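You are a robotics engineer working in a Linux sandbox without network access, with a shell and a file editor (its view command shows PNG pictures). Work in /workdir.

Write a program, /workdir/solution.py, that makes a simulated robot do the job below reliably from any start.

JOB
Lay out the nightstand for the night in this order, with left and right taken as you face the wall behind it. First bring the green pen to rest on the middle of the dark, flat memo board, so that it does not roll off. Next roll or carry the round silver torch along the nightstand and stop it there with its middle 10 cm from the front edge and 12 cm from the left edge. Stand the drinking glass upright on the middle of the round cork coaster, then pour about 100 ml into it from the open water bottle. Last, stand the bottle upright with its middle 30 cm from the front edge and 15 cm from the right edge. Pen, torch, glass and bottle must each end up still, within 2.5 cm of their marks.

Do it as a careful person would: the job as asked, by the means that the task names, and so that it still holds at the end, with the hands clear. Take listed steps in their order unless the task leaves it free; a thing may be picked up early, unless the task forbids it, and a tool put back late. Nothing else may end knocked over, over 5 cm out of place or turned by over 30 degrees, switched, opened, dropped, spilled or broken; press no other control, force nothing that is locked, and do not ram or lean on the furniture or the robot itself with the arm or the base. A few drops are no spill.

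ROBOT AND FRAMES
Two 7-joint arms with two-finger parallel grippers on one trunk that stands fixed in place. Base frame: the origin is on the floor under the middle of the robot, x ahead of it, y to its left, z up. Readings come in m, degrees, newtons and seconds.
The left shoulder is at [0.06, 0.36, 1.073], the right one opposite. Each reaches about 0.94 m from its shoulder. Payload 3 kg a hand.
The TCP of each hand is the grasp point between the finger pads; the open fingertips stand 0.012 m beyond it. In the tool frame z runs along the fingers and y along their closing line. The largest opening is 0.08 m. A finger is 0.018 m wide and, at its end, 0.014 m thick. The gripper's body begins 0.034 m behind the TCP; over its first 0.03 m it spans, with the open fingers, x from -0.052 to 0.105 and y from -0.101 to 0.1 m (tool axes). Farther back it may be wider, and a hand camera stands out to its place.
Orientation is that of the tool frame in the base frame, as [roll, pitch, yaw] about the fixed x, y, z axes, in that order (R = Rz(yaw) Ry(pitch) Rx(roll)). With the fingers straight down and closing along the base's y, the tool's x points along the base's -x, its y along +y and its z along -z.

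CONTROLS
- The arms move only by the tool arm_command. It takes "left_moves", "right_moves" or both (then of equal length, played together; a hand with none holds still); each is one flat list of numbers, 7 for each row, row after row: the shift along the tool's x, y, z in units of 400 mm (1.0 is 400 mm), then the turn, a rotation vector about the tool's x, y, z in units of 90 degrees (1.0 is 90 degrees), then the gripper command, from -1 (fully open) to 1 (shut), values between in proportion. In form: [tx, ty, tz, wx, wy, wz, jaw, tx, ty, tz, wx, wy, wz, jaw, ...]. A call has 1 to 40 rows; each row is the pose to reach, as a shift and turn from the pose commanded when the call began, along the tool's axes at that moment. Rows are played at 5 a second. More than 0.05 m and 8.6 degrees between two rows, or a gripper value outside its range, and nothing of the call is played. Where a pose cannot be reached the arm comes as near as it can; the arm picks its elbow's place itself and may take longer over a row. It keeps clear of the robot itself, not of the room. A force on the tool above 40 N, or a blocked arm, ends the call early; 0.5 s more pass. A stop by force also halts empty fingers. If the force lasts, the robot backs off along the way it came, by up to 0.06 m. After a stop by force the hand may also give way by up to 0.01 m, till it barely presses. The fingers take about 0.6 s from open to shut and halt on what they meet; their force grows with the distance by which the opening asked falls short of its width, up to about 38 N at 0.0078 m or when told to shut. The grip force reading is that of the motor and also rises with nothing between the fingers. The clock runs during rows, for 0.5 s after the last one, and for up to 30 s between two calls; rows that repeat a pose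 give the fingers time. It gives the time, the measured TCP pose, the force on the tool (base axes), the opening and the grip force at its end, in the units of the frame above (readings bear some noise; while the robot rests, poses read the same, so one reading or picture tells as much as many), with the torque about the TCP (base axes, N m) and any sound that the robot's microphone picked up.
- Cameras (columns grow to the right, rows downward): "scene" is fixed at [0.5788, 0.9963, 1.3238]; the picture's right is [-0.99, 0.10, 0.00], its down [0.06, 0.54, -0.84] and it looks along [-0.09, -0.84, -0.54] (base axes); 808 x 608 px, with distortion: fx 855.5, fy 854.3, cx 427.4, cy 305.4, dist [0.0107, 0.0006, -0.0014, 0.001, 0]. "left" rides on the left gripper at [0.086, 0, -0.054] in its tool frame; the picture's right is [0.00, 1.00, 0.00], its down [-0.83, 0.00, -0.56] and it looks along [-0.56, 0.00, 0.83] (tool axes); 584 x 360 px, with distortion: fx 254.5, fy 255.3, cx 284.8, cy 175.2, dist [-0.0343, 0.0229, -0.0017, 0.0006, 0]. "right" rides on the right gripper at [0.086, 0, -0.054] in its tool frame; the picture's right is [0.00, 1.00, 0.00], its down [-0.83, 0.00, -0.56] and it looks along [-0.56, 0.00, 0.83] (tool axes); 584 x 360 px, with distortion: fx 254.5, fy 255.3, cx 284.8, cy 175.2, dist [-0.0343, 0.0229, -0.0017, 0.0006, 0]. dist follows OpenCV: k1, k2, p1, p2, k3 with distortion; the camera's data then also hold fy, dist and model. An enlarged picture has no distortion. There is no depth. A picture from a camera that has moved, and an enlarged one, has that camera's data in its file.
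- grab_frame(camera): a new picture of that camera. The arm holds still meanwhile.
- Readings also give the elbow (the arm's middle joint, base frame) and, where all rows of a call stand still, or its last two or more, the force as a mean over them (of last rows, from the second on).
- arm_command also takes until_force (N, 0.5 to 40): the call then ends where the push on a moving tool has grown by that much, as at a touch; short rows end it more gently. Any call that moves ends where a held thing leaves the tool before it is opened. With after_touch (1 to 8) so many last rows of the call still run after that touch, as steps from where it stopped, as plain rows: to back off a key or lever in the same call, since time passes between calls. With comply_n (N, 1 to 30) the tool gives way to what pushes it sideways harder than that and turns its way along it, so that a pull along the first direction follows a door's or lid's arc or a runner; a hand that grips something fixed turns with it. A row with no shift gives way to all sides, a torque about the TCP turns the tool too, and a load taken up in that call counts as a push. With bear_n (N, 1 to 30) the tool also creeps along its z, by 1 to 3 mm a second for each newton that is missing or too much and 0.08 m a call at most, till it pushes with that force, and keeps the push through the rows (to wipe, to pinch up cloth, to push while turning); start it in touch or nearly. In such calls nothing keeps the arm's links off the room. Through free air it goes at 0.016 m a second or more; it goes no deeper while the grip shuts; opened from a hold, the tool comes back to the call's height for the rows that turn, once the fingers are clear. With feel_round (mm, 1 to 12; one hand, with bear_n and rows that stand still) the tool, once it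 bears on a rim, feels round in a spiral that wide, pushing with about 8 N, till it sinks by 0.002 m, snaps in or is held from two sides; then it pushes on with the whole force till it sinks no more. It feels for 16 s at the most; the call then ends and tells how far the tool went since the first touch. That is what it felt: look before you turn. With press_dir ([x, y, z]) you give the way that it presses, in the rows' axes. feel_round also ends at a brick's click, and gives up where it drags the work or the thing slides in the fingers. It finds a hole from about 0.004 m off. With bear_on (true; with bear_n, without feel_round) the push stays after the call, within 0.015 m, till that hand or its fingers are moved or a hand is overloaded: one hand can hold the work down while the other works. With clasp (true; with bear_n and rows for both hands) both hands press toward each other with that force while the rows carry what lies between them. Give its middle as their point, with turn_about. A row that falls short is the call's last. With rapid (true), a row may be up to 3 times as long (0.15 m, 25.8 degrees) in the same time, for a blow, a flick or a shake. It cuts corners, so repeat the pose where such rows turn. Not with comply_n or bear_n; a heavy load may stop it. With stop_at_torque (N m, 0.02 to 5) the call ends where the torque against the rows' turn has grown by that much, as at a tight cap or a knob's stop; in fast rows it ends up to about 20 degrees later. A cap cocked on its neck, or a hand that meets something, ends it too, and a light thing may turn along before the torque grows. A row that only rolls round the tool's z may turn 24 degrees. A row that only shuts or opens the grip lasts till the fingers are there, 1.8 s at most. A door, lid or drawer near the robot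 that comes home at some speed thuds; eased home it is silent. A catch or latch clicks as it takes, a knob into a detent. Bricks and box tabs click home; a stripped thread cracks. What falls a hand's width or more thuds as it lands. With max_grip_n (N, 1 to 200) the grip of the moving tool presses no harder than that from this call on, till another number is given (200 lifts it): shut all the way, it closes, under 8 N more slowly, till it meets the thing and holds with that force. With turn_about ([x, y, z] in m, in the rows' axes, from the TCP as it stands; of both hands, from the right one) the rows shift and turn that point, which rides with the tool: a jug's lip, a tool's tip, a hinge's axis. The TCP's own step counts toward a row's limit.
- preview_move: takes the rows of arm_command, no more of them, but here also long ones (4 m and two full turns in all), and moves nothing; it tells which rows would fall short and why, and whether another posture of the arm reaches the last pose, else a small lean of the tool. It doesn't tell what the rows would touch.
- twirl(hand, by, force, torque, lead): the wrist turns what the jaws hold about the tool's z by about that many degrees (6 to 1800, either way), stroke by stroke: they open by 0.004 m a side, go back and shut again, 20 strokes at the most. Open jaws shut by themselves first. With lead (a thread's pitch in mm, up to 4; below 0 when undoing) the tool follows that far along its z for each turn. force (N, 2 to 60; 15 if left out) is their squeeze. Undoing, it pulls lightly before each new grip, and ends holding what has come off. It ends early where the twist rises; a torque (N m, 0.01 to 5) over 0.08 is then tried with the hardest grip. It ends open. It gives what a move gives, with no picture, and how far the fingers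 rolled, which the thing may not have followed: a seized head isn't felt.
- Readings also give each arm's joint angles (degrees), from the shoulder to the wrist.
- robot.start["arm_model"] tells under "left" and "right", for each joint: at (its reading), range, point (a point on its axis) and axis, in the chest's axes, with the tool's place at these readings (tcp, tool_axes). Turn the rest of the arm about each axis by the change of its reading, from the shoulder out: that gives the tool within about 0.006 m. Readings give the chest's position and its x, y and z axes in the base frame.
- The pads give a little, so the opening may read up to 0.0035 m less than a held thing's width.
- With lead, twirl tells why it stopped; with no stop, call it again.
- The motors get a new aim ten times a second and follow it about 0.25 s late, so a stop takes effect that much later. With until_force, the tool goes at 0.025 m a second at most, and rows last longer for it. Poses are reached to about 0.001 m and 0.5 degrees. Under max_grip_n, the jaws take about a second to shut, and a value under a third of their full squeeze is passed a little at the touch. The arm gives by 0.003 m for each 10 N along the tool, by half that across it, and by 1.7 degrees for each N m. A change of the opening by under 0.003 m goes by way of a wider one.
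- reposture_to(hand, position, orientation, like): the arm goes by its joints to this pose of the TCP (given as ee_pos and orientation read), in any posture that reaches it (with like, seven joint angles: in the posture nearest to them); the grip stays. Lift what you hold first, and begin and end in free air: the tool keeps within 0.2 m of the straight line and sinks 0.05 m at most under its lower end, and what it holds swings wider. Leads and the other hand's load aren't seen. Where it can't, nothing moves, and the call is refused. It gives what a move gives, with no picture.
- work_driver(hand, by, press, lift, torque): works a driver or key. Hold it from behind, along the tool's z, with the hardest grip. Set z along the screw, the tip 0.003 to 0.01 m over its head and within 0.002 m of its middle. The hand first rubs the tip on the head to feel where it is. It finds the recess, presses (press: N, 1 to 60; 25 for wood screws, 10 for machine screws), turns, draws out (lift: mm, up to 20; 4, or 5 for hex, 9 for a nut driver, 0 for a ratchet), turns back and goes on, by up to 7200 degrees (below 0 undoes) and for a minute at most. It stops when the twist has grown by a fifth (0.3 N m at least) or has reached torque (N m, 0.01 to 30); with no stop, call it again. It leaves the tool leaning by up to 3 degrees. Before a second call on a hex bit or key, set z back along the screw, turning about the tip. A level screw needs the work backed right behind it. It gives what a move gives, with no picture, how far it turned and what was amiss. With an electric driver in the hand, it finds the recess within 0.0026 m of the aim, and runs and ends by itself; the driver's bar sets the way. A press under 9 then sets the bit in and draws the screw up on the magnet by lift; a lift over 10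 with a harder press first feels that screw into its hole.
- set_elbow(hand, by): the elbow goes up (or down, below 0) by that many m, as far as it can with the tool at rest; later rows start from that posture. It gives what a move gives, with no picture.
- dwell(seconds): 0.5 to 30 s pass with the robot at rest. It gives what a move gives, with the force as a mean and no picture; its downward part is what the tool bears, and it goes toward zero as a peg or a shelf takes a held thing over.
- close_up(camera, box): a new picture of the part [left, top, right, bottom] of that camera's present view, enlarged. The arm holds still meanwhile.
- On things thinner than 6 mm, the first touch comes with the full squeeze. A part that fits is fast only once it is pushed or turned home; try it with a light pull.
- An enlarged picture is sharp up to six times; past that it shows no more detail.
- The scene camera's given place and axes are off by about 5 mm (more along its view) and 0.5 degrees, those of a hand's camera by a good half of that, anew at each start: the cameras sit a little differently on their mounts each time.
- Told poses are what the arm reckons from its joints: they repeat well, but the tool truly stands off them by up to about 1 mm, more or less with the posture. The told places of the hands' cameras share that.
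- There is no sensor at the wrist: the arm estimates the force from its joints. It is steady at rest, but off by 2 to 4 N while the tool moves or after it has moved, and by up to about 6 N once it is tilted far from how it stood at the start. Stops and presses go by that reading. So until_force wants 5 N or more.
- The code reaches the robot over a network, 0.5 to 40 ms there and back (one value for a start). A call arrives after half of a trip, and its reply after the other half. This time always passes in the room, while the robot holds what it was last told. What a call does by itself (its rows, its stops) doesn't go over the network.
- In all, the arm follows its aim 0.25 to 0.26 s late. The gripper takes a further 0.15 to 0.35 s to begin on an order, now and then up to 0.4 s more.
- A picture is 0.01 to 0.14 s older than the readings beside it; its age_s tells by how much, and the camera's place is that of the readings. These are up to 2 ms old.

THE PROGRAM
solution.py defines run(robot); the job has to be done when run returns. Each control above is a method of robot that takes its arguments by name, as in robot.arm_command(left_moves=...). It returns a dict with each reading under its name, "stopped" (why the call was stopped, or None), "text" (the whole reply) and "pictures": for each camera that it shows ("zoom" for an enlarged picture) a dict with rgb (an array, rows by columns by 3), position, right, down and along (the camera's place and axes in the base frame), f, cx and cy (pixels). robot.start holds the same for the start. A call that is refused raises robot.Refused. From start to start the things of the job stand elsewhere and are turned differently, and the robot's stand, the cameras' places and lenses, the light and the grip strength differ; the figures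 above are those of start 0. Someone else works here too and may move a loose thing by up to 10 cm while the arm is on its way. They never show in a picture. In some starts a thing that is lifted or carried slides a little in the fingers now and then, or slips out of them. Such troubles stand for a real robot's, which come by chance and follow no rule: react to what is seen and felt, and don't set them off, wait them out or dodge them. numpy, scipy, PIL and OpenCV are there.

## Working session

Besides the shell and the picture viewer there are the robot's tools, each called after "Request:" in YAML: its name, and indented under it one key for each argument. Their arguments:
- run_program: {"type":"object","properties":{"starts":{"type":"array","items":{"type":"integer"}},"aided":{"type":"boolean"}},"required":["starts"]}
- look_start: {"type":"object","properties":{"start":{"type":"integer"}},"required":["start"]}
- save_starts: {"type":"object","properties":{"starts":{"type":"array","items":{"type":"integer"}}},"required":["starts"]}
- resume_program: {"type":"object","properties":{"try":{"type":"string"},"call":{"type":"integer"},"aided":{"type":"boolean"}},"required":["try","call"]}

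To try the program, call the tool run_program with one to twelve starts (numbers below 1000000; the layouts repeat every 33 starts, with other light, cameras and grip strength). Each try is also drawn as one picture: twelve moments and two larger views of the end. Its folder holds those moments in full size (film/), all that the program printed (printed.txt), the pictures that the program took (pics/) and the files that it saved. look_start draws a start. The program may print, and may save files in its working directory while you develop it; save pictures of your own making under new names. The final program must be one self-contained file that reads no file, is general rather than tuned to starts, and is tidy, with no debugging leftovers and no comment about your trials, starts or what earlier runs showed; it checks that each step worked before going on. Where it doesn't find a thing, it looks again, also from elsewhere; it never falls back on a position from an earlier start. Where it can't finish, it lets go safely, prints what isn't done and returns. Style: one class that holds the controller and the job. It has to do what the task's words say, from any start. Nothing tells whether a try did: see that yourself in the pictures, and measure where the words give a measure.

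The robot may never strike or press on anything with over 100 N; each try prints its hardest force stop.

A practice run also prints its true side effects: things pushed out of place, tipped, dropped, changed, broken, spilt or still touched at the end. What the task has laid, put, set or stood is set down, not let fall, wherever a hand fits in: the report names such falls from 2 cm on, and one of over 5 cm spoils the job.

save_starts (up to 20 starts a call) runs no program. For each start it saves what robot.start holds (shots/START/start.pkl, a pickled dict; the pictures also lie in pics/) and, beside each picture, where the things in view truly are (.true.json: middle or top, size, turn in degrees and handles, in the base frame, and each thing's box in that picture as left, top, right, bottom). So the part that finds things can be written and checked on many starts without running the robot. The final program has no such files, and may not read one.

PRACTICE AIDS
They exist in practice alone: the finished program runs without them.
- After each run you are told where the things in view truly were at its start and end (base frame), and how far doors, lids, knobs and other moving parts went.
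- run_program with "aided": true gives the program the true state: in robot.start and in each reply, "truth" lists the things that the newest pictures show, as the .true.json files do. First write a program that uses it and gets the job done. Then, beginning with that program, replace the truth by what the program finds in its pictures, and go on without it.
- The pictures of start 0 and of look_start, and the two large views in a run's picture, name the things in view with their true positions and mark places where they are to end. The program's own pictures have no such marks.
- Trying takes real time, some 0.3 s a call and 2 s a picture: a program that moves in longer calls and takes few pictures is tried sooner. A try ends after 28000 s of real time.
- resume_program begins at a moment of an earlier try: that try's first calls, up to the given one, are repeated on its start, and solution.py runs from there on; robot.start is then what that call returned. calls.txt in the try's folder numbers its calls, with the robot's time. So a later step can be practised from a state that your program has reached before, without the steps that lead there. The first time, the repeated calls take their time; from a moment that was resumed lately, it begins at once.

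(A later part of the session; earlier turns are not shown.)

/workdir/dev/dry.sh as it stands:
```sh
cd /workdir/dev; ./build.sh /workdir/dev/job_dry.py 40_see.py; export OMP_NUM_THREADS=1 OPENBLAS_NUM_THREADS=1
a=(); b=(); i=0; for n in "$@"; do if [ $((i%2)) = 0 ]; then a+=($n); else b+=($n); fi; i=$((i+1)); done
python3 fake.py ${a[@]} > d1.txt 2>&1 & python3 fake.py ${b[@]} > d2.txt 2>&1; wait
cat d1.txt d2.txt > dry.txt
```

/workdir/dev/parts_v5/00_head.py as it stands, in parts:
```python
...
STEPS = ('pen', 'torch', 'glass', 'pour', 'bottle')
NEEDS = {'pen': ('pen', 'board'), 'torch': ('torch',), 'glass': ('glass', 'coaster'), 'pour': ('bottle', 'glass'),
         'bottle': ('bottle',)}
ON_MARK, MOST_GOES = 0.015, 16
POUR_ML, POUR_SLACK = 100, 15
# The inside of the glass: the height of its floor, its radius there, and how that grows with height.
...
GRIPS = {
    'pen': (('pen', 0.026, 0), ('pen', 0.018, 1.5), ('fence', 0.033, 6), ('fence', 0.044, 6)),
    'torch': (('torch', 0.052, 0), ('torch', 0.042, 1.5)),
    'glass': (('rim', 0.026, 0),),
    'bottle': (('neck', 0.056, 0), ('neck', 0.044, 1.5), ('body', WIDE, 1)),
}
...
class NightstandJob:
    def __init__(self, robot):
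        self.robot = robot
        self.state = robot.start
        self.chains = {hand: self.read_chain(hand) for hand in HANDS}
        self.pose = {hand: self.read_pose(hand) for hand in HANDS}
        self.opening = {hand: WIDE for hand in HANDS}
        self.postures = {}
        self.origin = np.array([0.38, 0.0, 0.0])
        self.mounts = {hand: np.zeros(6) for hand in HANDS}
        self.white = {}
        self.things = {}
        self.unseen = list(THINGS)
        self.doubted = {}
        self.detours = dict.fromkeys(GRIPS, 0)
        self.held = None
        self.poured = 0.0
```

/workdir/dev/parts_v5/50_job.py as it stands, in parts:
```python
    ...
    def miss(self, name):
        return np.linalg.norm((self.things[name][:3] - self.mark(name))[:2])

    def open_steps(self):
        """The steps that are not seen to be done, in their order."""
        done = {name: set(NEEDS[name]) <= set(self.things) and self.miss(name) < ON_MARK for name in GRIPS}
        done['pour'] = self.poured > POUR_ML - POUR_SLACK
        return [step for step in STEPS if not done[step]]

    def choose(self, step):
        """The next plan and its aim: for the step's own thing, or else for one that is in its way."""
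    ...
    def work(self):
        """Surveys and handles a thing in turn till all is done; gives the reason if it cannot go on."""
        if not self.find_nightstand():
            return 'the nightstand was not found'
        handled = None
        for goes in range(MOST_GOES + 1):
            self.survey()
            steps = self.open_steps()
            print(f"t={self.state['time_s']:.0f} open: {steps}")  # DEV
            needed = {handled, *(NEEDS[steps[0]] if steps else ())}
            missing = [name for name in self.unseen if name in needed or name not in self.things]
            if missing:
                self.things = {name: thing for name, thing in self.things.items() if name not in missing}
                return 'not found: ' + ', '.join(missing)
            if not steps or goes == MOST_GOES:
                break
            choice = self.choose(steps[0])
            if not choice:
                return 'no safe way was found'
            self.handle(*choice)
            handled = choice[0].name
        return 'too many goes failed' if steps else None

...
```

View /workdir/dev/m2.png

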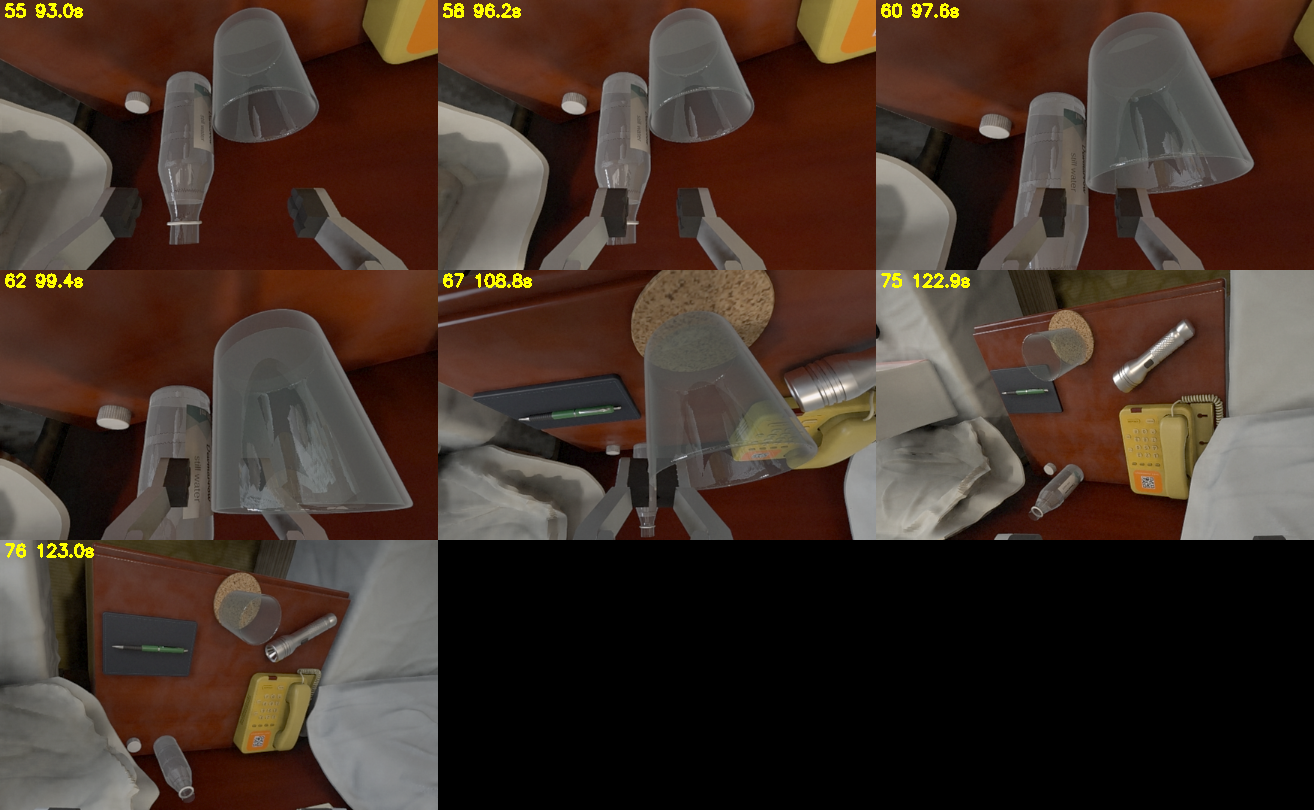

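```bash
cd /workdir/dev; grep -n "ON_MARK\|self.poured = 0" parts/*.py; python3 - <<'E'
def sub(p,a,b):
    s=open(p).read(); assert s.count(a)==1,(p,a,s.count(a)); open(p,'w').write(s.replace(a,b))
sub('parts/00_head.py','ON_MARK, MOST_GOES = 0.015, 16\n','ON_MARK, OFF_MARK = 0.012, 0.018    # a step is done within the first, and is taken up again beyond the second\nMOST_GOES = 16\n')
import glob
p=[p for p in glob.glob('parts/[01]*.py') if 'self.poured = 0.0' in open(p).read()][0]
sub(p,'        self.poured = 0.0\n','        self.poured = 0.0\n        self.passed = set()\n')
sub('parts/50_job.py','''        done = {name: set(NEEDS[name]) <= set(self.things) and self.miss(name) < ON_MARK for name in GRIPS}
''','''        done = {name: set(NEEDS[name]) <= set(self.things)
                and self.miss(name) < (OFF_MARK if name in self.passed else ON_MARK) for name in GRIPS}
''')
sub('parts/50_job.py','''            choice = self.choose(steps[0])
''','''            self.passed.update(STEPS[:STEPS.index(steps[0])])
            choice = self.choose(steps[0])
''')
E
bash dry.sh 0 1 2 3 25 26; grep -h "Done\|Not done\|Error" dry.txt; cd ..; sh dev/final.sh; cp solution.py dev/final_v3.py; diff dev/final_v2.py solution.py; awk 'length>120' solution.py | wc -l
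```

```text
parts/00_head.py:35:ON_MARK, MOST_GOES = 0.015, 16
parts/00_head.py:133:        self.poured = 0.0
parts/50_job.py:101:        done = {name: set(NEEDS[name]) <= set(self.things) and self.miss(name) < ON_MARK for name in GRIPS}
Done; the glass holds about 97 ml.
Done; the glass holds about 97 ml.
Done; the glass holds about 97 ml.
Done; the glass holds about 97 ml.
Done; the glass holds about 97 ml.
Done; the glass holds about 97 ml.
35c35,36
< ON_MARK, MOST_GOES = 0.015, 16
---
> ON_MARK, OFF_MARK = 0.012, 0.018    # a step is done within the first, and is taken up again beyond the second
> MOST_GOES = 16
133a135
>         self.passed = set()
1106c1108,1109
<         done = {name: set(NEEDS[name]) <= set(self.things) and self.miss(name) < ON_MARK for name in GRIPS}
---
>         done = {name: set(NEEDS[name]) <= set(self.things)
>                 and self.miss(name) < (OFF_MARK if name in self.passed else ON_MARK) for name in GRIPS}
1146a1150
>             self.passed.update(STEPS[:STEPS.index(steps[0])])
0
```

Request:
run_program:
  starts: [49997,50000,50003,50006,50009,50012,50015,50018,50021,50024,50027]

```text
start 49997: the program ran to its end; ended at 226 s after 118 calls; force stops 0; side effects: none; picture: runs/025_start49997/film.png
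truly, at the start (base frame, m): pen middle [0.558, 0.208, 0.555], turned -90.0 degrees; memo board middle [0.553, -0.149, 0.554], turned -77.0 degrees; torch middle [0.471, 0.073, 0.572], turned -90.0 degrees; nightstand top top [0.64, 0.027, 0.55], turned -90.0 degrees; tumbler middle [0.706, -0.127, 0.596], turned 93.0 degrees; coaster middle [0.616, -0.007, 0.553], turned 88.0 degrees; water bottle middle [0.807, -0.036, 0.637], turned 14.0 degrees; do-not-disturb switch middle [0.842, 0.196, 0.823], turned to -3.5 degrees (shut -4.0, open 4.0); make-up-room switch middle [0.842, 0.162, 0.823], turned to -3.5 degrees (shut -4.0, open 4.0); left lamp switch middle [0.842, 0.11, 0.823], turned to -3.5 degrees (shut -4.0, open 4.0); right lamp switch middle [0.842, 0.076, 0.823], turned to -3.5 degrees (shut -4.0, open 4.0); master switch middle [0.842, 0.007, 0.823], turned to 3.5 degrees (shut -4.0, open 4.0); telephone redial key middle [0.656, 0.161, 0.581], slid to -0.0 (shut 0.0, open 0.002); telephone key star middle [0.678, 0.164, 0.583], slid to -0.0 (shut 0.0, open 0.002); telephone speaker key middle [0.656, 0.124, 0.581], slid to -0.0 (shut 0.0, open 0.002); telephone key 0 middle [0.678, 0.146, 0.583], slid to -0.0 (shut 0.0, open 0.002)
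truly, at the end (base frame, m): pen middle [0.553, -0.149, 0.562], turned -166.0 degrees; memo board middle [0.553, -0.149, 0.554], turned -77.0 degrees; torch middle [0.541, 0.181, 0.572], turned -61.0 degrees; nightstand top top [0.64, 0.027, 0.55], turned -90.0 degrees; tumbler middle [0.618, -0.001, 0.602], turned 79.0 degrees; coaster middle [0.616, -0.007, 0.553], turned 88.0 degrees; water bottle middle [0.74, -0.099, 0.637], turned 10.0 degrees; do-not-disturb switch middle [0.842, 0.196, 0.823], turned to -3.5 degrees (shut -4.0, open 4.0); make-up-room switch middle [0.842, 0.162, 0.823], turned to -3.5 degrees (shut -4.0, open 4.0); left lamp switch middle [0.842, 0.11, 0.823], turned to -3.5 degrees (shut -4.0, open 4.0); right lamp switch middle [0.842, 0.076, 0.823], turned to -3.5 degrees (shut -4.0, open 4.0); tote bag middle [0.536, -0.588, 0.724]; master switch middle [0.842, 0.007, 0.823], turned to 3.5 degrees (shut -4.0, open 4.0); left pillow middle [0.734, 0.608, 0.721]
truly, parts that move: do-not-disturb switch turns from -4 (shut) to 4 (open) degrees: -3.5 at the start, -3.5 to -3.5 on the way, -3.5 at the end; make-up-room switch turns from -4 (shut) to 4 (open) degrees: -3.5 at the start, -3.5 to -3.5 on the way, -3.5 at the end; left lamp switch turns from -4 (shut) to 4 (open) degrees: -3.5 at the start, -3.5 to -3.5 on the way, -3.5 at the end; right lamp switch turns from -4 (shut) to 4 (open) degrees: -3.5 at the start, -3.5 to -3.5 on the way, -3.5 at the end; master switch turns from -4 (shut) to 4 (open) degrees: 3.5 at the start, 3.5 to 3.5 on the way, 3.5 at the end; telephone redial key slides from 0 (shut) to 2 (open) mm: -0 at the start, -0 to -0 on the way, -0 at the end; telephone key star slides from 0 (shut) to 2 (open) mm: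 -0 at the start, -0 to -0 on the way, -0 at the end; telephone speaker key slides from 0 (shut) to 2 (open) mm: -0 at the start, -0 to -0 on the way, -0 at the end
Done; the glass holds about 98 ml.

start 50000: the program ran to its end; ended at 262 s after 139 calls; force stops 0; side effects: none; picture: runs/025_start50000/film.png
truly, at the start (base frame, m): pen middle [0.546, 0.1, 0.555], turned -90.0 degrees; memo board middle [0.527, -0.138, 0.554], turned 104.0 degrees; torch middle [0.482, 0.098, 0.572], turned -90.0 degrees; nightstand top top [0.64, 0.077, 0.55], turned -90.0 degrees; tumbler middle [0.727, -0.08, 0.596], turned -29.0 degrees; coaster middle [0.64, 0.06, 0.553], turned -90.0 degrees; water bottle middle [0.783, 0.044, 0.637], turned 144.0 degrees; tote bag middle [0.536, -0.538, 0.724]; make-up-room switch middle [0.842, 0.212, 0.823], turned to -3.5 degrees (shut -4.0, open 4.0); left lamp switch middle [0.842, 0.16, 0.823], turned to -3.5 degrees (shut -4.0, open 4.0); do-not-disturb switch middle [0.842, 0.246, 0.823], turned to -3.5 degrees (shut -4.0, open 4.0); right lamp switch middle [0.842, 0.126, 0.823], turned to -3.5 degrees (shut -4.0, open 4.0); master switch middle [0.842, 0.057, 0.823], turned to 3.5 degrees (shut -4.0, open 4.0); earbud case middle [0.394, -0.503, 0.582], turned -152.0 degrees; telephone speaker key middle [0.656, 0.174, 0.581], slid to -0.0 (shut 0.0, open 0.002); telephone redial key middle [0.656, 0.211, 0.581], slid to -0.0 (shut 0.0, open 0.002)
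truly, at the end (base frame, m): pen middle [0.526, -0.136, 0.562], turned -166.0 degrees; memo board middle [0.527, -0.139, 0.554], turned 104.0 degrees; torch middle [0.539, 0.232, 0.572], turned -61.0 degrees; nightstand top top [0.64, 0.077, 0.55], turned -90.0 degrees; tumbler middle [0.637, 0.06, 0.602], turned -13.0 degrees; coaster middle [0.64, 0.06, 0.553], turned -90.0 degrees; water bottle middle [0.739, -0.049, 0.637], turned 164.0 degrees; do-not-disturb switch middle [0.842, 0.246, 0.823], turned to -3.5 degrees (shut -4.0, open 4.0); make-up-room switch middle [0.842, 0.212, 0.823], turned to -3.5 degrees (shut -4.0, open 4.0); left lamp switch middle [0.842, 0.16, 0.823], turned to -3.5 degrees (shut -4.0, open 4.0); tote bag middle [0.536, -0.538, 0.724]; right lamp switch middle [0.842, 0.126, 0.823], turned to -3.5 degrees (shut -4.0, open 4.0); master switch middle [0.842, 0.057, 0.823], turned to 3.5 degrees (shut -4.0, open 4.0); left pillow middle [0.734, 0.658, 0.721]
truly, parts that move: make-up-room switch turns from -4 (shut) to 4 (open) degrees: -3.5 at the start, -3.5 to -3.5 on the way, -3.5 at the end; left lamp switch turns from -4 (shut) to 4 (open) degrees: -3.5 at the start, -3.5 to -3.5 on the way, -3.5 at the end; do-not-disturb switch turns from -4 (shut) to 4 (open) degrees: -3.5 at the start, -3.5 to -3.5 on the way, -3.5 at the end; right lamp switch turns from -4 (shut) to 4 (open) degrees: -3.5 at the start, -3.5 to -3.5 on the way, -3.5 at the end; master switch turns from -4 (shut) to 4 (open) degrees: 3.5 at the start, 3.5 to 3.5 on the way, 3.5 at the end; telephone speaker key slides from 0 (shut) to 2 (open) mm: -0 at the start, -0 to -0 on the way, -0 at the end; telephone redial key slides from 0 (shut) to 2 (open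) mm: -0 at the start, -0 to -0 on the way, -0 at the end; telephone key hash slides from 0 (shut) to 2 (open) mm: -0 at the start, -0 to -0 on the way, -0 at the end
Done; the glass holds about 97 ml.

start 50003: the program ran to its end; ended at 238 s after 127 calls; force stops 0; side effects: none; picture: runs/025_start50003/film.png
truly, at the start (base frame, m): pen middle [0.428, 0.009, 0.555], turned -90.0 degrees; memo board middle [0.54, -0.15, 0.554], turned 0.0 degrees; torch middle [0.449, -0.174, 0.572], turned -90.0 degrees; nightstand top top [0.59, 0.027, 0.55], turned -90.0 degrees; tumbler middle [0.758, -0.089, 0.596], turned 27.0 degrees; coaster middle [0.59, 0.01, 0.553], turned -90.0 degrees; water bottle middle [0.741, 0.019, 0.637], turned -8.0 degrees; do-not-disturb switch middle [0.792, 0.196, 0.823], turned to -3.5 degrees (shut -4.0, open 4.0); make-up-room switch middle [0.792, 0.162, 0.823], turned to -3.5 degrees (shut -4.0, open 4.0); left lamp switch middle [0.792, 0.11, 0.823], turned to -3.5 degrees (shut -4.0, open 4.0); right lamp switch middle [0.792, 0.076, 0.823], turned to -3.5 degrees (shut -4.0, open 4.0); master switch middle [0.792, 0.007, 0.823], turned to 3.5 degrees (shut -4.0, open 4.0); telephone handset middle [0.681, 0.211, 0.602], turned -90.0 degrees; telephone key star middle [0.628, 0.164, 0.583], slid to -0.0 (shut 0.0, open 0.002); telephone key 7 middle [0.646, 0.164, 0.585], slid to -0.0 (shut 0.0, open 0.002); telephone key 4 middle [0.663, 0.164, 0.587], slid to -0.0 (shut 0.0, open 0.002)
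truly, at the end (base frame, m): pen middle [0.538, -0.15, 0.562], turned -90.0 degrees; memo board middle [0.54, -0.15, 0.554], turned 0.0 degrees; torch middle [0.488, 0.183, 0.572], turned -61.0 degrees; nightstand top top [0.59, 0.027, 0.55], turned -90.0 degrees; tumbler middle [0.589, 0.008, 0.602], turned 41.0 degrees; coaster middle [0.59, 0.01, 0.553], turned -90.0 degrees; water bottle middle [0.688, -0.099, 0.637], turned 6.0 degrees; do-not-disturb switch middle [0.792, 0.196, 0.823], turned to -3.5 degrees (shut -4.0, open 4.0); make-up-room switch middle [0.792, 0.162, 0.823], turned to -3.5 degrees (shut -4.0, open 4.0); left lamp switch middle [0.792, 0.11, 0.823], turned to -3.5 degrees (shut -4.0, open 4.0); right lamp switch middle [0.792, 0.076, 0.823], turned to -3.5 degrees (shut -4.0, open 4.0); tote bag middle [0.486, -0.588, 0.724]; master switch middle [0.792, 0.007, 0.823], turned to 3.5 degrees (shut -4.0, open 4.0); left pillow middle [0.684, 0.608, 0.721]
truly, parts that move: do-not-disturb switch turns from -4 (shut) to 4 (open) degrees: -3.5 at the start, -3.5 to -3.5 on the way, -3.5 at the end; make-up-room switch turns from -4 (shut) to 4 (open) degrees: -3.5 at the start, -3.5 to -3.5 on the way, -3.5 at the end; left lamp switch turns from -4 (shut) to 4 (open) degrees: -3.5 at the start, -3.5 to -3.5 on the way, -3.5 at the end; right lamp switch turns from -4 (shut) to 4 (open) degrees: -3.5 at the start, -3.5 to -3.5 on the way, -3.5 at the end; master switch turns from -4 (shut) to 4 (open) degrees: 3.5 at the start, 3.5 to 3.5 on the way, 3.5 at the end; telephone key star slides from 0 (shut) to 2 (open) mm: -0 at the start, -0 to -0 on the way, -0 at the end; telephone key 7 slides from 0 (shut) to 2 (open) mm: -0 at the start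, -0 to -0 on the way, -0 at the end; telephone key 4 slides from 0 (shut) to 2 (open) mm: -0 at the start, -0 to -0 on the way, -0 at the end
Done; the glass holds about 100 ml.

start 50006: the program ran to its end; ended at 267 s after 139 calls; force stops 0; side effects: none; picture: runs/025_start50006/film.png
truly, at the start (base frame, m): pen middle [0.525, 0.132, 0.555], turned -90.0 degrees; memo board middle [0.579, -0.196, 0.554], turned -97.0 degrees; torch middle [0.48, 0.048, 0.572], turned -90.0 degrees; nightstand top top [0.64, 0.027, 0.55], turned -90.0 degrees; tumbler middle [0.774, -0.067, 0.596], turned 132.0 degrees; coaster middle [0.64, 0.01, 0.553], turned -90.0 degrees; water bottle middle [0.793, 0.038, 0.637], turned 94.0 degrees; do-not-disturb switch middle [0.842, 0.196, 0.823], turned to -3.5 degrees (shut -4.0, open 4.0); make-up-room switch middle [0.842, 0.162, 0.823], turned to -3.5 degrees (shut -4.0, open 4.0); left lamp switch middle [0.842, 0.11, 0.823], turned to -3.5 degrees (shut -4.0, open 4.0); tote bag middle [0.536, -0.588, 0.724]; telephone handset middle [0.731, 0.211, 0.602], turned -90.0 degrees; telephone redial key middle [0.656, 0.161, 0.581], slid to -0.0 (shut 0.0, open 0.002); telephone key star middle [0.678, 0.164, 0.583], slid to -0.0 (shut 0.0, open 0.002); handset cord middle [0.661, 0.273, 0.557]; master switch middle [0.842, 0.007, 0.823], turned to 3.5 degrees (shut -4.0, open 4.0)
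truly, at the end (base frame, m): pen middle [0.579, -0.197, 0.562], turned -22.0 degrees; memo board middle [0.579, -0.196, 0.554], turned -97.0 degrees; torch middle [0.541, 0.181, 0.572], turned -60.0 degrees; nightstand top top [0.64, 0.027, 0.55], turned -90.0 degrees; tumbler middle [0.641, 0.013, 0.602], turned 118.0 degrees; coaster middle [0.64, 0.01, 0.553], turned -90.0 degrees; water bottle middle [0.742, -0.101, 0.637], turned 109.0 degrees; do-not-disturb switch middle [0.842, 0.196, 0.823], turned to -3.5 degrees (shut -4.0, open 4.0); make-up-room switch middle [0.842, 0.162, 0.823], turned to -3.5 degrees (shut -4.0, open 4.0); left lamp switch middle [0.842, 0.11, 0.823], turned to -3.5 degrees (shut -4.0, open 4.0); right lamp switch middle [0.842, 0.076, 0.823], turned to -3.5 degrees (shut -4.0, open 4.0); tote bag middle [0.536, -0.588, 0.724]; master switch middle [0.842, 0.007, 0.823], turned to 3.5 degrees (shut -4.0, open 4.0); left pillow middle [0.734, 0.608, 0.721]
truly, parts that move: do-not-disturb switch turns from -4 (shut) to 4 (open) degrees: -3.5 at the start, -3.5 to -3.5 on the way, -3.5 at the end; make-up-room switch turns from -4 (shut) to 4 (open) degrees: -3.5 at the start, -3.5 to -3.5 on the way, -3.5 at the end; left lamp switch turns from -4 (shut) to 4 (open) degrees: -3.5 at the start, -3.5 to -3.5 on the way, -3.5 at the end; telephone redial key slides from 0 (shut) to 2 (open) mm: -0 at the start, -0 to -0 on the way, -0 at the end; telephone key star slides from 0 (shut) to 2 (open) mm: -0 at the start, -0 to -0 on the way, -0 at the end; master switch turns from -4 (shut) to 4 (open) degrees: 3.5 at the start, 3.5 to 3.5 on the way, 3.5 at the end; right lamp switch turns from -4 (shut) to 4 (open) degrees: -3.5 at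 the start, -3.5 to -3.5 on the way, -3.5 at the end; telephone speaker key slides from 0 (shut) to 2 (open) mm: -0 at the start, -0 to -0 on the way, -0 at the end
Done; the glass holds about 100 ml.

start 50009: the program ran to its end; ended at 269 s after 141 calls; force stops 0; side effects: none; picture: runs/025_start50009/film.png
truly, at the start (base frame, m): pen middle [0.48, 0.235, 0.555], turned -90.0 degrees; memo board middle [0.59, -0.1, 0.554], turned 0.0 degrees; torch middle [0.47, 0.024, 0.572], turned -90.0 degrees; nightstand top top [0.64, 0.076, 0.55], turned -90.0 degrees; tumbler middle [0.8, -0.027, 0.596], turned -5.0 degrees; coaster middle [0.582, 0.063, 0.553], turned 15.0 degrees; water bottle middle [0.778, 0.064, 0.637], turned 83.0 degrees; do-not-disturb switch middle [0.842, 0.246, 0.823], turned to -3.5 degrees (shut -4.0, open 4.0); make-up-room switch middle [0.842, 0.212, 0.823], turned to -3.5 degrees (shut -4.0, open 4.0); left lamp switch middle [0.842, 0.16, 0.823], turned to -3.5 degrees (shut -4.0, open 4.0); right lamp switch middle [0.842, 0.126, 0.823], turned to -3.5 degrees (shut -4.0, open 4.0); master switch middle [0.842, 0.057, 0.823], turned to 3.5 degrees (shut -4.0, open 4.0); telephone handset middle [0.732, 0.261, 0.602], turned -90.0 degrees; telephone key star middle [0.678, 0.214, 0.583], slid to -0.0 (shut 0.0, open 0.002); telephone redial key middle [0.656, 0.211, 0.581], slid to -0.0 (shut 0.0, open 0.002); telephone key 7 middle [0.696, 0.214, 0.585], slid to -0.0 (shut 0.0, open 0.002)
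truly, at the end (base frame, m): pen middle [0.588, -0.1, 0.562], turned -89.0 degrees; memo board middle [0.59, -0.1, 0.554], turned 0.0 degrees; torch middle [0.54, 0.23, 0.572], turned -60.0 degrees; nightstand top top [0.64, 0.076, 0.55], turned -90.0 degrees; tumbler middle [0.584, 0.068, 0.602], turned -23.0 degrees; coaster middle [0.582, 0.063, 0.553], turned 15.0 degrees; water bottle middle [0.738, -0.05, 0.637], turned 45.0 degrees; do-not-disturb switch middle [0.842, 0.246, 0.823], turned to -3.5 degrees (shut -4.0, open 4.0); make-up-room switch middle [0.842, 0.212, 0.823], turned to -3.5 degrees (shut -4.0, open 4.0); left lamp switch middle [0.842, 0.16, 0.823], turned to -3.5 degrees (shut -4.0, open 4.0); right lamp switch middle [0.842, 0.126, 0.823], turned to -3.5 degrees (shut -4.0, open 4.0); tote bag middle [0.535, -0.538, 0.724]; master switch middle [0.842, 0.057, 0.823], turned to 3.5 degrees (shut -4.0, open 4.0); left pillow middle [0.734, 0.658, 0.721]
truly, parts that move: do-not-disturb switch turns from -4 (shut) to 4 (open) degrees: -3.5 at the start, -3.5 to -3.5 on the way, -3.5 at the end; make-up-room switch turns from -4 (shut) to 4 (open) degrees: -3.5 at the start, -3.5 to -3.5 on the way, -3.5 at the end; left lamp switch turns from -4 (shut) to 4 (open) degrees: -3.5 at the start, -3.5 to -3.5 on the way, -3.5 at the end; right lamp switch turns from -4 (shut) to 4 (open) degrees: -3.5 at the start, -3.5 to -3.5 on the way, -3.5 at the end; master switch turns from -4 (shut) to 4 (open) degrees: 3.5 at the start, 3.5 to 3.5 on the way, 3.5 at the end; telephone key star slides from 0 (shut) to 2 (open) mm: -0 at the start, -0 to -0 on the way, -0 at the end; telephone redial key slides from 0 (shut) to 2 (open) mm: -0 at the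 start, -0 to -0 on the way, -0 at the end; telephone key 7 slides from 0 (shut) to 2 (open) mm: -0 at the start, -0 to -0 on the way, -0 at the end
Done; the glass holds about 100 ml.

start 50012: the program ran to its end; ended at 427 s after 222 calls; force stops 0; side effects: spilled 13 ml or g; something was spilt; picture: runs/025_start50012/film.png
truly, at the start (base frame, m): pen middle [0.413, 0.189, 0.555], turned -90.0 degrees; memo board middle [0.507, -0.11, 0.554], turned 40.0 degrees; torch middle [0.494, 0.104, 0.572], turned -90.0 degrees; nightstand top top [0.59, 0.077, 0.55], turned -90.0 degrees; tumbler middle [0.702, -0.021, 0.596], turned -96.0 degrees; coaster middle [0.59, 0.06, 0.553], turned -90.0 degrees; water bottle middle [0.694, 0.089, 0.637], turned -105.0 degrees; near pillow middle [0.713, -0.493, 0.695]; do-not-disturb switch middle [0.792, 0.246, 0.823], turned to -3.5 degrees (shut -4.0, open 4.0); make-up-room switch middle [0.792, 0.212, 0.823], turned to -3.5 degrees (shut -4.0, open 4.0); tote bag middle [0.486, -0.538, 0.724]; master switch middle [0.792, 0.057, 0.823], turned to 3.5 degrees (shut -4.0, open 4.0); left lamp switch middle [0.792, 0.16, 0.823], turned to -3.5 degrees (shut -4.0, open 4.0); right lamp switch middle [0.792, 0.126, 0.823], turned to -3.5 degrees (shut -4.0, open 4.0); lid middle [0.76, -0.12, 0.557], turned -90.0 degrees; telephone handset middle [0.681, 0.261, 0.602], turned -90.0 degrees
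truly, at the end (base frame, m): pen middle [0.506, -0.109, 0.562], turned -50.0 degrees; memo board middle [0.507, -0.11, 0.554], turned 40.0 degrees; torch middle [0.493, 0.233, 0.571], turned -78.0 degrees; nightstand top top [0.59, 0.077, 0.55], turned -90.0 degrees; tumbler middle [0.589, 0.062, 0.602], turned -74.0 degrees; coaster middle [0.587, 0.064, 0.553], turned -90.0 degrees; water bottle middle [0.69, -0.049, 0.637], turned -107.0 degrees; do-not-disturb switch middle [0.792, 0.246, 0.823], turned to -3.5 degrees (shut -4.0, open 4.0); make-up-room switch middle [0.792, 0.212, 0.823], turned to -3.5 degrees (shut -4.0, open 4.0); left lamp switch middle [0.792, 0.16, 0.823], turned to -3.5 degrees (shut -4.0, open 4.0); right lamp switch middle [0.792, 0.126, 0.823], turned to -3.5 degrees (shut -4.0, open 4.0); tote bag middle [0.486, -0.538, 0.724]; master switch middle [0.792, 0.057, 0.823], turned to 3.5 degrees (shut -4.0, open 4.0); left pillow middle [0.684, 0.658, 0.721]
truly, parts that move: do-not-disturb switch turns from -4 (shut) to 4 (open) degrees: -3.5 at the start, -3.5 to -3.5 on the way, -3.5 at the end; make-up-room switch turns from -4 (shut) to 4 (open) degrees: -3.5 at the start, -3.5 to -3.5 on the way, -3.5 at the end; master switch turns from -4 (shut) to 4 (open) degrees: 3.5 at the start, 3.5 to 3.5 on the way, 3.5 at the end; left lamp switch turns from -4 (shut) to 4 (open) degrees: -3.5 at the start, -3.5 to -3.5 on the way, -3.5 at the end; right lamp switch turns from -4 (shut) to 4 (open) degrees: -3.5 at the start, -3.5 to -3.5 on the way, -3.5 at the end; telephone redial key slides from 0 (shut) to 2 (open) mm: -0 at the start, -0 to -0 on the way, -0 at the end; telephone key star slides from 0 (shut) to 2 (open) mm: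 -0 at the start, -0 to -0 on the way, -0 at the end; telephone speaker key slides from 0 (shut) to 2 (open) mm: -0 at the start, -0 to -0 on the way, -0 at the end
Done; the glass holds about 99 ml.

start 50015: the program ran to its end; ended at 232 s after 123 calls; force stops 0; side effects: none; picture: runs/025_start50015/film.png
truly, at the start (base frame, m): pen middle [0.381, 0.229, 0.555], turned -90.0 degrees; memo board middle [0.49, -0.15, 0.554], turned 0.0 degrees; torch middle [0.384, -0.173, 0.572], turned -90.0 degrees; nightstand top top [0.54, 0.027, 0.55], turned -90.0 degrees; tumbler middle [0.695, -0.077, 0.596], turned 43.0 degrees; coaster middle [0.54, 0.01, 0.553], turned -90.0 degrees; water bottle middle [0.659, 0.051, 0.637], turned -102.0 degrees; do-not-disturb switch middle [0.742, 0.196, 0.823], turned to -3.5 degrees (shut -4.0, open 4.0); make-up-room switch middle [0.742, 0.162, 0.823], turned to -3.5 degrees (shut -4.0, open 4.0); left lamp switch middle [0.742, 0.11, 0.823], turned to -3.5 degrees (shut -4.0, open 4.0); right lamp switch middle [0.742, 0.076, 0.823], turned to -3.5 degrees (shut -4.0, open 4.0); telephone handset middle [0.631, 0.211, 0.602], turned -90.0 degrees; telephone redial key middle [0.556, 0.161, 0.581], slid to -0.0 (shut 0.0, open 0.002); telephone key star middle [0.578, 0.164, 0.583], slid to -0.0 (shut 0.0, open 0.002); telephone key 7 middle [0.596, 0.164, 0.585], slid to -0.0 (shut 0.0, open 0.002); telephone key 0 middle [0.578, 0.146, 0.583], slid to -0.0 (shut 0.0, open 0.002)
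truly, at the end (base frame, m): pen middle [0.487, -0.15, 0.562], turned -90.0 degrees; memo board middle [0.49, -0.151, 0.554], turned 0.0 degrees; torch middle [0.436, 0.179, 0.572], turned -60.0 degrees; nightstand top top [0.54, 0.027, 0.55], turned -90.0 degrees; tumbler middle [0.54, 0.007, 0.602], turned 57.0 degrees; coaster middle [0.54, 0.01, 0.553], turned -90.0 degrees; water bottle middle [0.643, -0.101, 0.637], turned -102.0 degrees; do-not-disturb switch middle [0.742, 0.196, 0.823], turned to -3.5 degrees (shut -4.0, open 4.0); make-up-room switch middle [0.742, 0.162, 0.823], turned to -3.5 degrees (shut -4.0, open 4.0); left lamp switch middle [0.742, 0.11, 0.823], turned to -3.5 degrees (shut -4.0, open 4.0); right lamp switch middle [0.742, 0.076, 0.823], turned to -3.5 degrees (shut -4.0, open 4.0); tote bag middle [0.436, -0.588, 0.724]; master switch middle [0.742, 0.007, 0.823], turned to 3.5 degrees (shut -4.0, open 4.0); left pillow middle [0.634, 0.608, 0.721]
truly, parts that move: do-not-disturb switch turns from -4 (shut) to 4 (open) degrees: -3.5 at the start, -3.5 to -3.5 on the way, -3.5 at the end; make-up-room switch turns from -4 (shut) to 4 (open) degrees: -3.5 at the start, -3.5 to -3.5 on the way, -3.5 at the end; left lamp switch turns from -4 (shut) to 4 (open) degrees: -3.5 at the start, -3.5 to -3.5 on the way, -3.5 at the end; right lamp switch turns from -4 (shut) to 4 (open) degrees: -3.5 at the start, -3.5 to -3.5 on the way, -3.5 at the end; telephone redial key slides from 0 (shut) to 2 (open) mm: -0 at the start, -0 to -0 on the way, -0 at the end; telephone key star slides from 0 (shut) to 2 (open) mm: -0 at the start, -0 to -0 on the way, -0 at the end; telephone key 7 slides from 0 (shut) to 2 (open) mm: -0 at the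 start, -0 to -0 on the way, -0 at the end; telephone key 0 slides from 0 (shut) to 2 (open) mm: -0 at the start, -0 to -0 on the way, -0 at the end
Done; the glass holds about 97 ml.

start 50018: the program ran to its end; ended at 251 s after 129 calls; force stops 0; side effects: none; picture: runs/025_start50018/film.png
truly, at the start (base frame, m): pen middle [0.459, 0.029, 0.555], turned -90.0 degrees; memo board middle [0.59, -0.2, 0.554], turned 0.0 degrees; torch middle [0.507, 0.01, 0.572], turned -90.0 degrees; nightstand top top [0.64, -0.023, 0.55], turned -90.0 degrees; tumbler middle [0.759, -0.122, 0.596], turned 85.0 degrees; coaster middle [0.64, -0.04, 0.553], turned -90.0 degrees; water bottle middle [0.759, 0.001, 0.637], turned -102.0 degrees; make-up-room switch middle [0.842, 0.112, 0.823], turned to -3.5 degrees (shut -4.0, open 4.0); do-not-disturb switch middle [0.842, 0.146, 0.823], turned to -3.5 degrees (shut -4.0, open 4.0); tote bag middle [0.536, -0.638, 0.724]; left lamp switch middle [0.842, 0.06, 0.823], turned to -3.5 degrees (shut -4.0, open 4.0); right lamp switch middle [0.842, 0.026, 0.823], turned to -3.5 degrees (shut -4.0, open 4.0); master switch middle [0.842, -0.043, 0.823], turned to 3.5 degrees (shut -4.0, open 4.0); telephone redial key middle [0.656, 0.111, 0.581], slid to -0.0 (shut 0.0, open 0.002); telephone speaker key middle [0.656, 0.074, 0.581], slid to -0.0 (shut 0.0, open 0.002); telephone key star middle [0.678, 0.114, 0.583], slid to -0.0 (shut 0.0, open 0.002)
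truly, at the end (base frame, m): pen middle [0.589, -0.199, 0.562], turned -90.0 degrees; memo board middle [0.59, -0.2, 0.554], turned 0.0 degrees; torch middle [0.54, 0.13, 0.572], turned -61.0 degrees; nightstand top top [0.64, -0.023, 0.55], turned -90.0 degrees; tumbler middle [0.638, -0.04, 0.602], turned 101.0 degrees; coaster middle [0.64, -0.04, 0.553], turned -90.0 degrees; water bottle middle [0.739, -0.15, 0.637], turned -102.0 degrees; do-not-disturb switch middle [0.842, 0.146, 0.823], turned to -3.5 degrees (shut -4.0, open 4.0); make-up-room switch middle [0.842, 0.112, 0.823], turned to -3.5 degrees (shut -4.0, open 4.0); left lamp switch middle [0.842, 0.06, 0.823], turned to -3.5 degrees (shut -4.0, open 4.0); right lamp switch middle [0.842, 0.026, 0.823], turned to -3.5 degrees (shut -4.0, open 4.0); tote bag middle [0.536, -0.638, 0.724]; master switch middle [0.842, -0.043, 0.823], turned to 3.5 degrees (shut -4.0, open 4.0); left pillow middle [0.734, 0.558, 0.721]
truly, parts that move: make-up-room switch turns from -4 (shut) to 4 (open) degrees: -3.5 at the start, -3.5 to -3.5 on the way, -3.5 at the end; do-not-disturb switch turns from -4 (shut) to 4 (open) degrees: -3.5 at the start, -3.5 to -3.5 on the way, -3.5 at the end; left lamp switch turns from -4 (shut) to 4 (open) degrees: -3.5 at the start, -3.5 to -3.5 on the way, -3.5 at the end; right lamp switch turns from -4 (shut) to 4 (open) degrees: -3.5 at the start, -3.5 to -3.5 on the way, -3.5 at the end; master switch turns from -4 (shut) to 4 (open) degrees: 3.5 at the start, 3.5 to 3.5 on the way, 3.5 at the end; telephone redial key slides from 0 (shut) to 2 (open) mm: -0 at the start, -0 to -0 on the way, -0 at the end; telephone speaker key slides from 0 (shut) to 2 (open) mm: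 -0 at the start, -0 to -0 on the way, -0 at the end; telephone key star slides from 0 (shut) to 2 (open) mm: -0 at the start, -0 to -0 on the way, -0 at the end
Done; the glass holds about 99 ml.

start 50021: the program ran to its end; ended at 256 s after 139 calls; force stops 0; side effects: none; picture: runs/025_start50021/film.png
truly, at the start (base frame, m): pen middle [0.512, 0.225, 0.555], turned -90.0 degrees; memo board middle [0.54, -0.15, 0.554], turned 0.0 degrees; torch middle [0.429, 0.128, 0.572], turned -90.0 degrees; nightstand top top [0.59, 0.026, 0.55], turned -90.0 degrees; tumbler middle [0.68, -0.141, 0.596], turned -13.0 degrees; coaster middle [0.601, 0.009, 0.553], turned -96.0 degrees; water bottle middle [0.75, 0.018, 0.637], turned 52.0 degrees; do-not-disturb switch middle [0.792, 0.196, 0.823], turned to -3.5 degrees (shut -4.0, open 4.0); make-up-room switch middle [0.792, 0.162, 0.823], turned to -3.5 degrees (shut -4.0, open 4.0); left lamp switch middle [0.792, 0.11, 0.823], turned to -3.5 degrees (shut -4.0, open 4.0); right lamp switch middle [0.792, 0.076, 0.823], turned to -3.5 degrees (shut -4.0, open 4.0); telephone handset middle [0.682, 0.211, 0.602], turned -90.0 degrees; near pillow middle [0.713, -0.543, 0.695]; telephone redial key middle [0.606, 0.161, 0.581], slid to -0.0 (shut 0.0, open 0.002); telephone key star middle [0.628, 0.164, 0.583], slid to -0.0 (shut 0.0, open 0.002); telephone key 7 middle [0.646, 0.164, 0.585], slid to -0.0 (shut 0.0, open 0.002)
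truly, at the end (base frame, m): pen middle [0.538, -0.15, 0.562], turned -120.0 degrees; memo board middle [0.54, -0.151, 0.554], turned 0.0 degrees; torch middle [0.49, 0.18, 0.572], turned -60.0 degrees; nightstand top top [0.59, 0.026, 0.55], turned -90.0 degrees; tumbler middle [0.597, 0.007, 0.602], turned 3.0 degrees; coaster middle [0.601, 0.009, 0.553], turned -96.0 degrees; water bottle middle [0.689, -0.101, 0.637], turned 52.0 degrees; do-not-disturb switch middle [0.792, 0.196, 0.823], turned to -3.5 degrees (shut -4.0, open 4.0); make-up-room switch middle [0.792, 0.162, 0.823], turned to -3.5 degrees (shut -4.0, open 4.0); left lamp switch middle [0.792, 0.11, 0.823], turned to -3.5 degrees (shut -4.0, open 4.0); right lamp switch middle [0.792, 0.076, 0.823], turned to -3.5 degrees (shut -4.0, open 4.0); tote bag middle [0.485, -0.588, 0.724]; master switch middle [0.792, 0.007, 0.823], turned to 3.5 degrees (shut -4.0, open 4.0); left pillow middle [0.684, 0.608, 0.721]
truly, parts that move: do-not-disturb switch turns from -4 (shut) to 4 (open) degrees: -3.5 at the start, -3.5 to -3.5 on the way, -3.5 at the end; make-up-room switch turns from -4 (shut) to 4 (open) degrees: -3.5 at the start, -3.5 to -3.5 on the way, -3.5 at the end; left lamp switch turns from -4 (shut) to 4 (open) degrees: -3.5 at the start, -3.5 to -3.5 on the way, -3.5 at the end; right lamp switch turns from -4 (shut) to 4 (open) degrees: -3.5 at the start, -3.5 to -3.5 on the way, -3.5 at the end; telephone redial key slides from 0 (shut) to 2 (open) mm: -0 at the start, -0 to -0 on the way, -0 at the end; telephone key star slides from 0 (shut) to 2 (open) mm: -0 at the start, -0 to -0 on the way, -0 at the end; telephone key 7 slides from 0 (shut) to 2 (open) mm: -0 at the start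, -0 to -0 on the way, -0 at the end; master switch turns from -4 (shut) to 4 (open) degrees: 3.5 at the start, 3.5 to 3.5 on the way, 3.5 at the end
Done; the glass holds about 104 ml.

start 50024: the program ran to its end; ended at 250 s after 134 calls; force stops 0; side effects: none; picture: runs/025_start50024/film.png
truly, at the start (base frame, m): pen middle [0.521, 0.145, 0.555], turned -90.0 degrees; memo board middle [0.54, -0.2, 0.554], turned 0.0 degrees; torch middle [0.448, 0.05, 0.572], turned -90.0 degrees; nightstand top top [0.59, -0.024, 0.55], turned -90.0 degrees; tumbler middle [0.73, -0.113, 0.596], turned 148.0 degrees; coaster middle [0.59, -0.04, 0.553], turned -90.0 degrees; water bottle middle [0.709, 0.001, 0.637], turned -102.0 degrees; do-not-disturb switch middle [0.792, 0.146, 0.823], turned to -3.5 degrees (shut -4.0, open 4.0); make-up-room switch middle [0.792, 0.112, 0.823], turned to -3.5 degrees (shut -4.0, open 4.0); left lamp switch middle [0.792, 0.06, 0.823], turned to -3.5 degrees (shut -4.0, open 4.0); right lamp switch middle [0.792, 0.026, 0.823], turned to -3.5 degrees (shut -4.0, open 4.0); master switch middle [0.792, -0.043, 0.823], turned to 3.5 degrees (shut -4.0, open 4.0); telephone handset middle [0.681, 0.161, 0.602], turned -90.0 degrees; telephone key 1 middle [0.681, 0.114, 0.589], slid to -0.0 (shut 0.0, open 0.002); front desk key middle [0.703, 0.116, 0.592], slid to -0.0 (shut 0.0, open 0.002); telephone key 4 middle [0.663, 0.114, 0.587], slid to -0.0 (shut 0.0, open 0.002)
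truly, at the end (base frame, m): pen middle [0.542, -0.199, 0.562], turned -120.0 degrees; memo board middle [0.54, -0.2, 0.554], turned 0.0 degrees; torch middle [0.492, 0.132, 0.572], turned -61.0 degrees; nightstand top top [0.59, -0.024, 0.55], turned -90.0 degrees; tumbler middle [0.588, -0.036, 0.602], turned 148.0 degrees; coaster middle [0.59, -0.04, 0.553], turned -90.0 degrees; water bottle middle [0.693, -0.151, 0.637], turned -101.0 degrees; do-not-disturb switch middle [0.792, 0.146, 0.823], turned to -3.5 degrees (shut -4.0, open 4.0); make-up-room switch middle [0.792, 0.112, 0.823], turned to -3.5 degrees (shut -4.0, open 4.0); left lamp switch middle [0.792, 0.06, 0.823], turned to -3.5 degrees (shut -4.0, open 4.0); right lamp switch middle [0.792, 0.026, 0.823], turned to -3.5 degrees (shut -4.0, open 4.0); tote bag middle [0.485, -0.638, 0.724]; master switch middle [0.792, -0.043, 0.823], turned to 3.5 degrees (shut -4.0, open 4.0); left pillow middle [0.684, 0.558, 0.721]
truly, parts that move: do-not-disturb switch turns from -4 (shut) to 4 (open) degrees: -3.5 at the start, -3.5 to -3.5 on the way, -3.5 at the end; make-up-room switch turns from -4 (shut) to 4 (open) degrees: -3.5 at the start, -3.5 to -3.5 on the way, -3.5 at the end; left lamp switch turns from -4 (shut) to 4 (open) degrees: -3.5 at the start, -3.5 to -3.5 on the way, -3.5 at the end; right lamp switch turns from -4 (shut) to 4 (open) degrees: -3.5 at the start, -3.5 to -3.5 on the way, -3.5 at the end; master switch turns from -4 (shut) to 4 (open) degrees: 3.5 at the start, 3.5 to 3.5 on the way, 3.5 at the end; telephone key 1 slides from 0 (shut) to 2 (open) mm: -0 at the start, -0 to -0 on the way, -0 at the end; front desk key slides from 0 (shut) to 2 (open) mm: -0 at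 the start, -0 to -0 on the way, -0 at the end; telephone key 4 slides from 0 (shut) to 2 (open) mm: -0 at the start, -0 to -0 on the way, -0 at the end
Done; the glass holds about 104 ml.

start 50027: the program ran to its end; ended at 251 s after 134 calls; force stops 0; side effects: none; picture: runs/025_start50027/film.png
truly, at the start (base frame, m): pen middle [0.494, 0.104, 0.555], turned -90.0 degrees; memo board middle [0.556, -0.167, 0.554], turned 11.0 degrees; torch middle [0.451, 0.042, 0.572], turned -90.0 degrees; nightstand top top [0.59, 0.027, 0.55], turned -90.0 degrees; tumbler middle [0.688, -0.119, 0.596], turned 88.0 degrees; coaster middle [0.59, 0.01, 0.553], turned -90.0 degrees; water bottle middle [0.7, 0.031, 0.637], turned -30.0 degrees; do-not-disturb switch middle [0.792, 0.196, 0.823], turned to -3.5 degrees (shut -4.0, open 4.0); make-up-room switch middle [0.792, 0.162, 0.823], turned to -3.5 degrees (shut -4.0, open 4.0); left lamp switch middle [0.792, 0.11, 0.823], turned to -3.5 degrees (shut -4.0, open 4.0); master switch middle [0.792, 0.007, 0.823], turned to 3.5 degrees (shut -4.0, open 4.0); right lamp switch middle [0.792, 0.076, 0.823], turned to -3.5 degrees (shut -4.0, open 4.0); telephone redial key middle [0.606, 0.161, 0.581], slid to -0.0 (shut 0.0, open 0.002); telephone handset middle [0.681, 0.211, 0.602], turned -90.0 degrees; telephone key star middle [0.628, 0.164, 0.583], slid to -0.0 (shut 0.0, open 0.002); telephone key 0 middle [0.628, 0.146, 0.583], slid to -0.0 (shut 0.0, open 0.002)
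truly, at the end (base frame, m): pen middle [0.557, -0.167, 0.562], turned -51.0 degrees; memo board middle [0.556, -0.167, 0.554], turned 11.0 degrees; torch middle [0.492, 0.182, 0.572], turned -120.0 degrees; nightstand top top [0.59, 0.027, 0.55], turned -90.0 degrees; tumbler middle [0.588, 0.011, 0.602], turned 74.0 degrees; coaster middle [0.59, 0.01, 0.553], turned -90.0 degrees; water bottle middle [0.69, -0.099, 0.637], turned -31.0 degrees; do-not-disturb switch middle [0.792, 0.196, 0.823], turned to -3.5 degrees (shut -4.0, open 4.0); make-up-room switch middle [0.792, 0.162, 0.823], turned to -3.5 degrees (shut -4.0, open 4.0); left lamp switch middle [0.792, 0.11, 0.823], turned to -3.5 degrees (shut -4.0, open 4.0); right lamp switch middle [0.792, 0.076, 0.823], turned to -3.5 degrees (shut -4.0, open 4.0); tote bag middle [0.486, -0.588, 0.724]; master switch middle [0.792, 0.007, 0.823], turned to 3.5 degrees (shut -4.0, open 4.0); left pillow middle [0.684, 0.608, 0.721]
truly, parts that move: do-not-disturb switch turns from -4 (shut) to 4 (open) degrees: -3.5 at the start, -3.5 to -3.5 on the way, -3.5 at the end; make-up-room switch turns from -4 (shut) to 4 (open) degrees: -3.5 at the start, -3.5 to -3.5 on the way, -3.5 at the end; left lamp switch turns from -4 (shut) to 4 (open) degrees: -3.5 at the start, -3.5 to -3.5 on the way, -3.5 at the end; master switch turns from -4 (shut) to 4 (open) degrees: 3.5 at the start, 3.5 to 3.5 on the way, 3.5 at the end; right lamp switch turns from -4 (shut) to 4 (open) degrees: -3.5 at the start, -3.5 to -3.5 on the way, -3.5 at the end; telephone redial key slides from 0 (shut) to 2 (open) mm: -0 at the start, -0 to -0 on the way, -0 at the end; telephone key star slides from 0 (shut) to 2 (open) mm: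 -0 at the start, -0 to -0 on the way, -0 at the end; telephone key 0 slides from 0 (shut) to 2 (open) mm: -0 at the start, -0 to -0 on the way, -0 at the end
Done; the glass holds about 101 ml.
```

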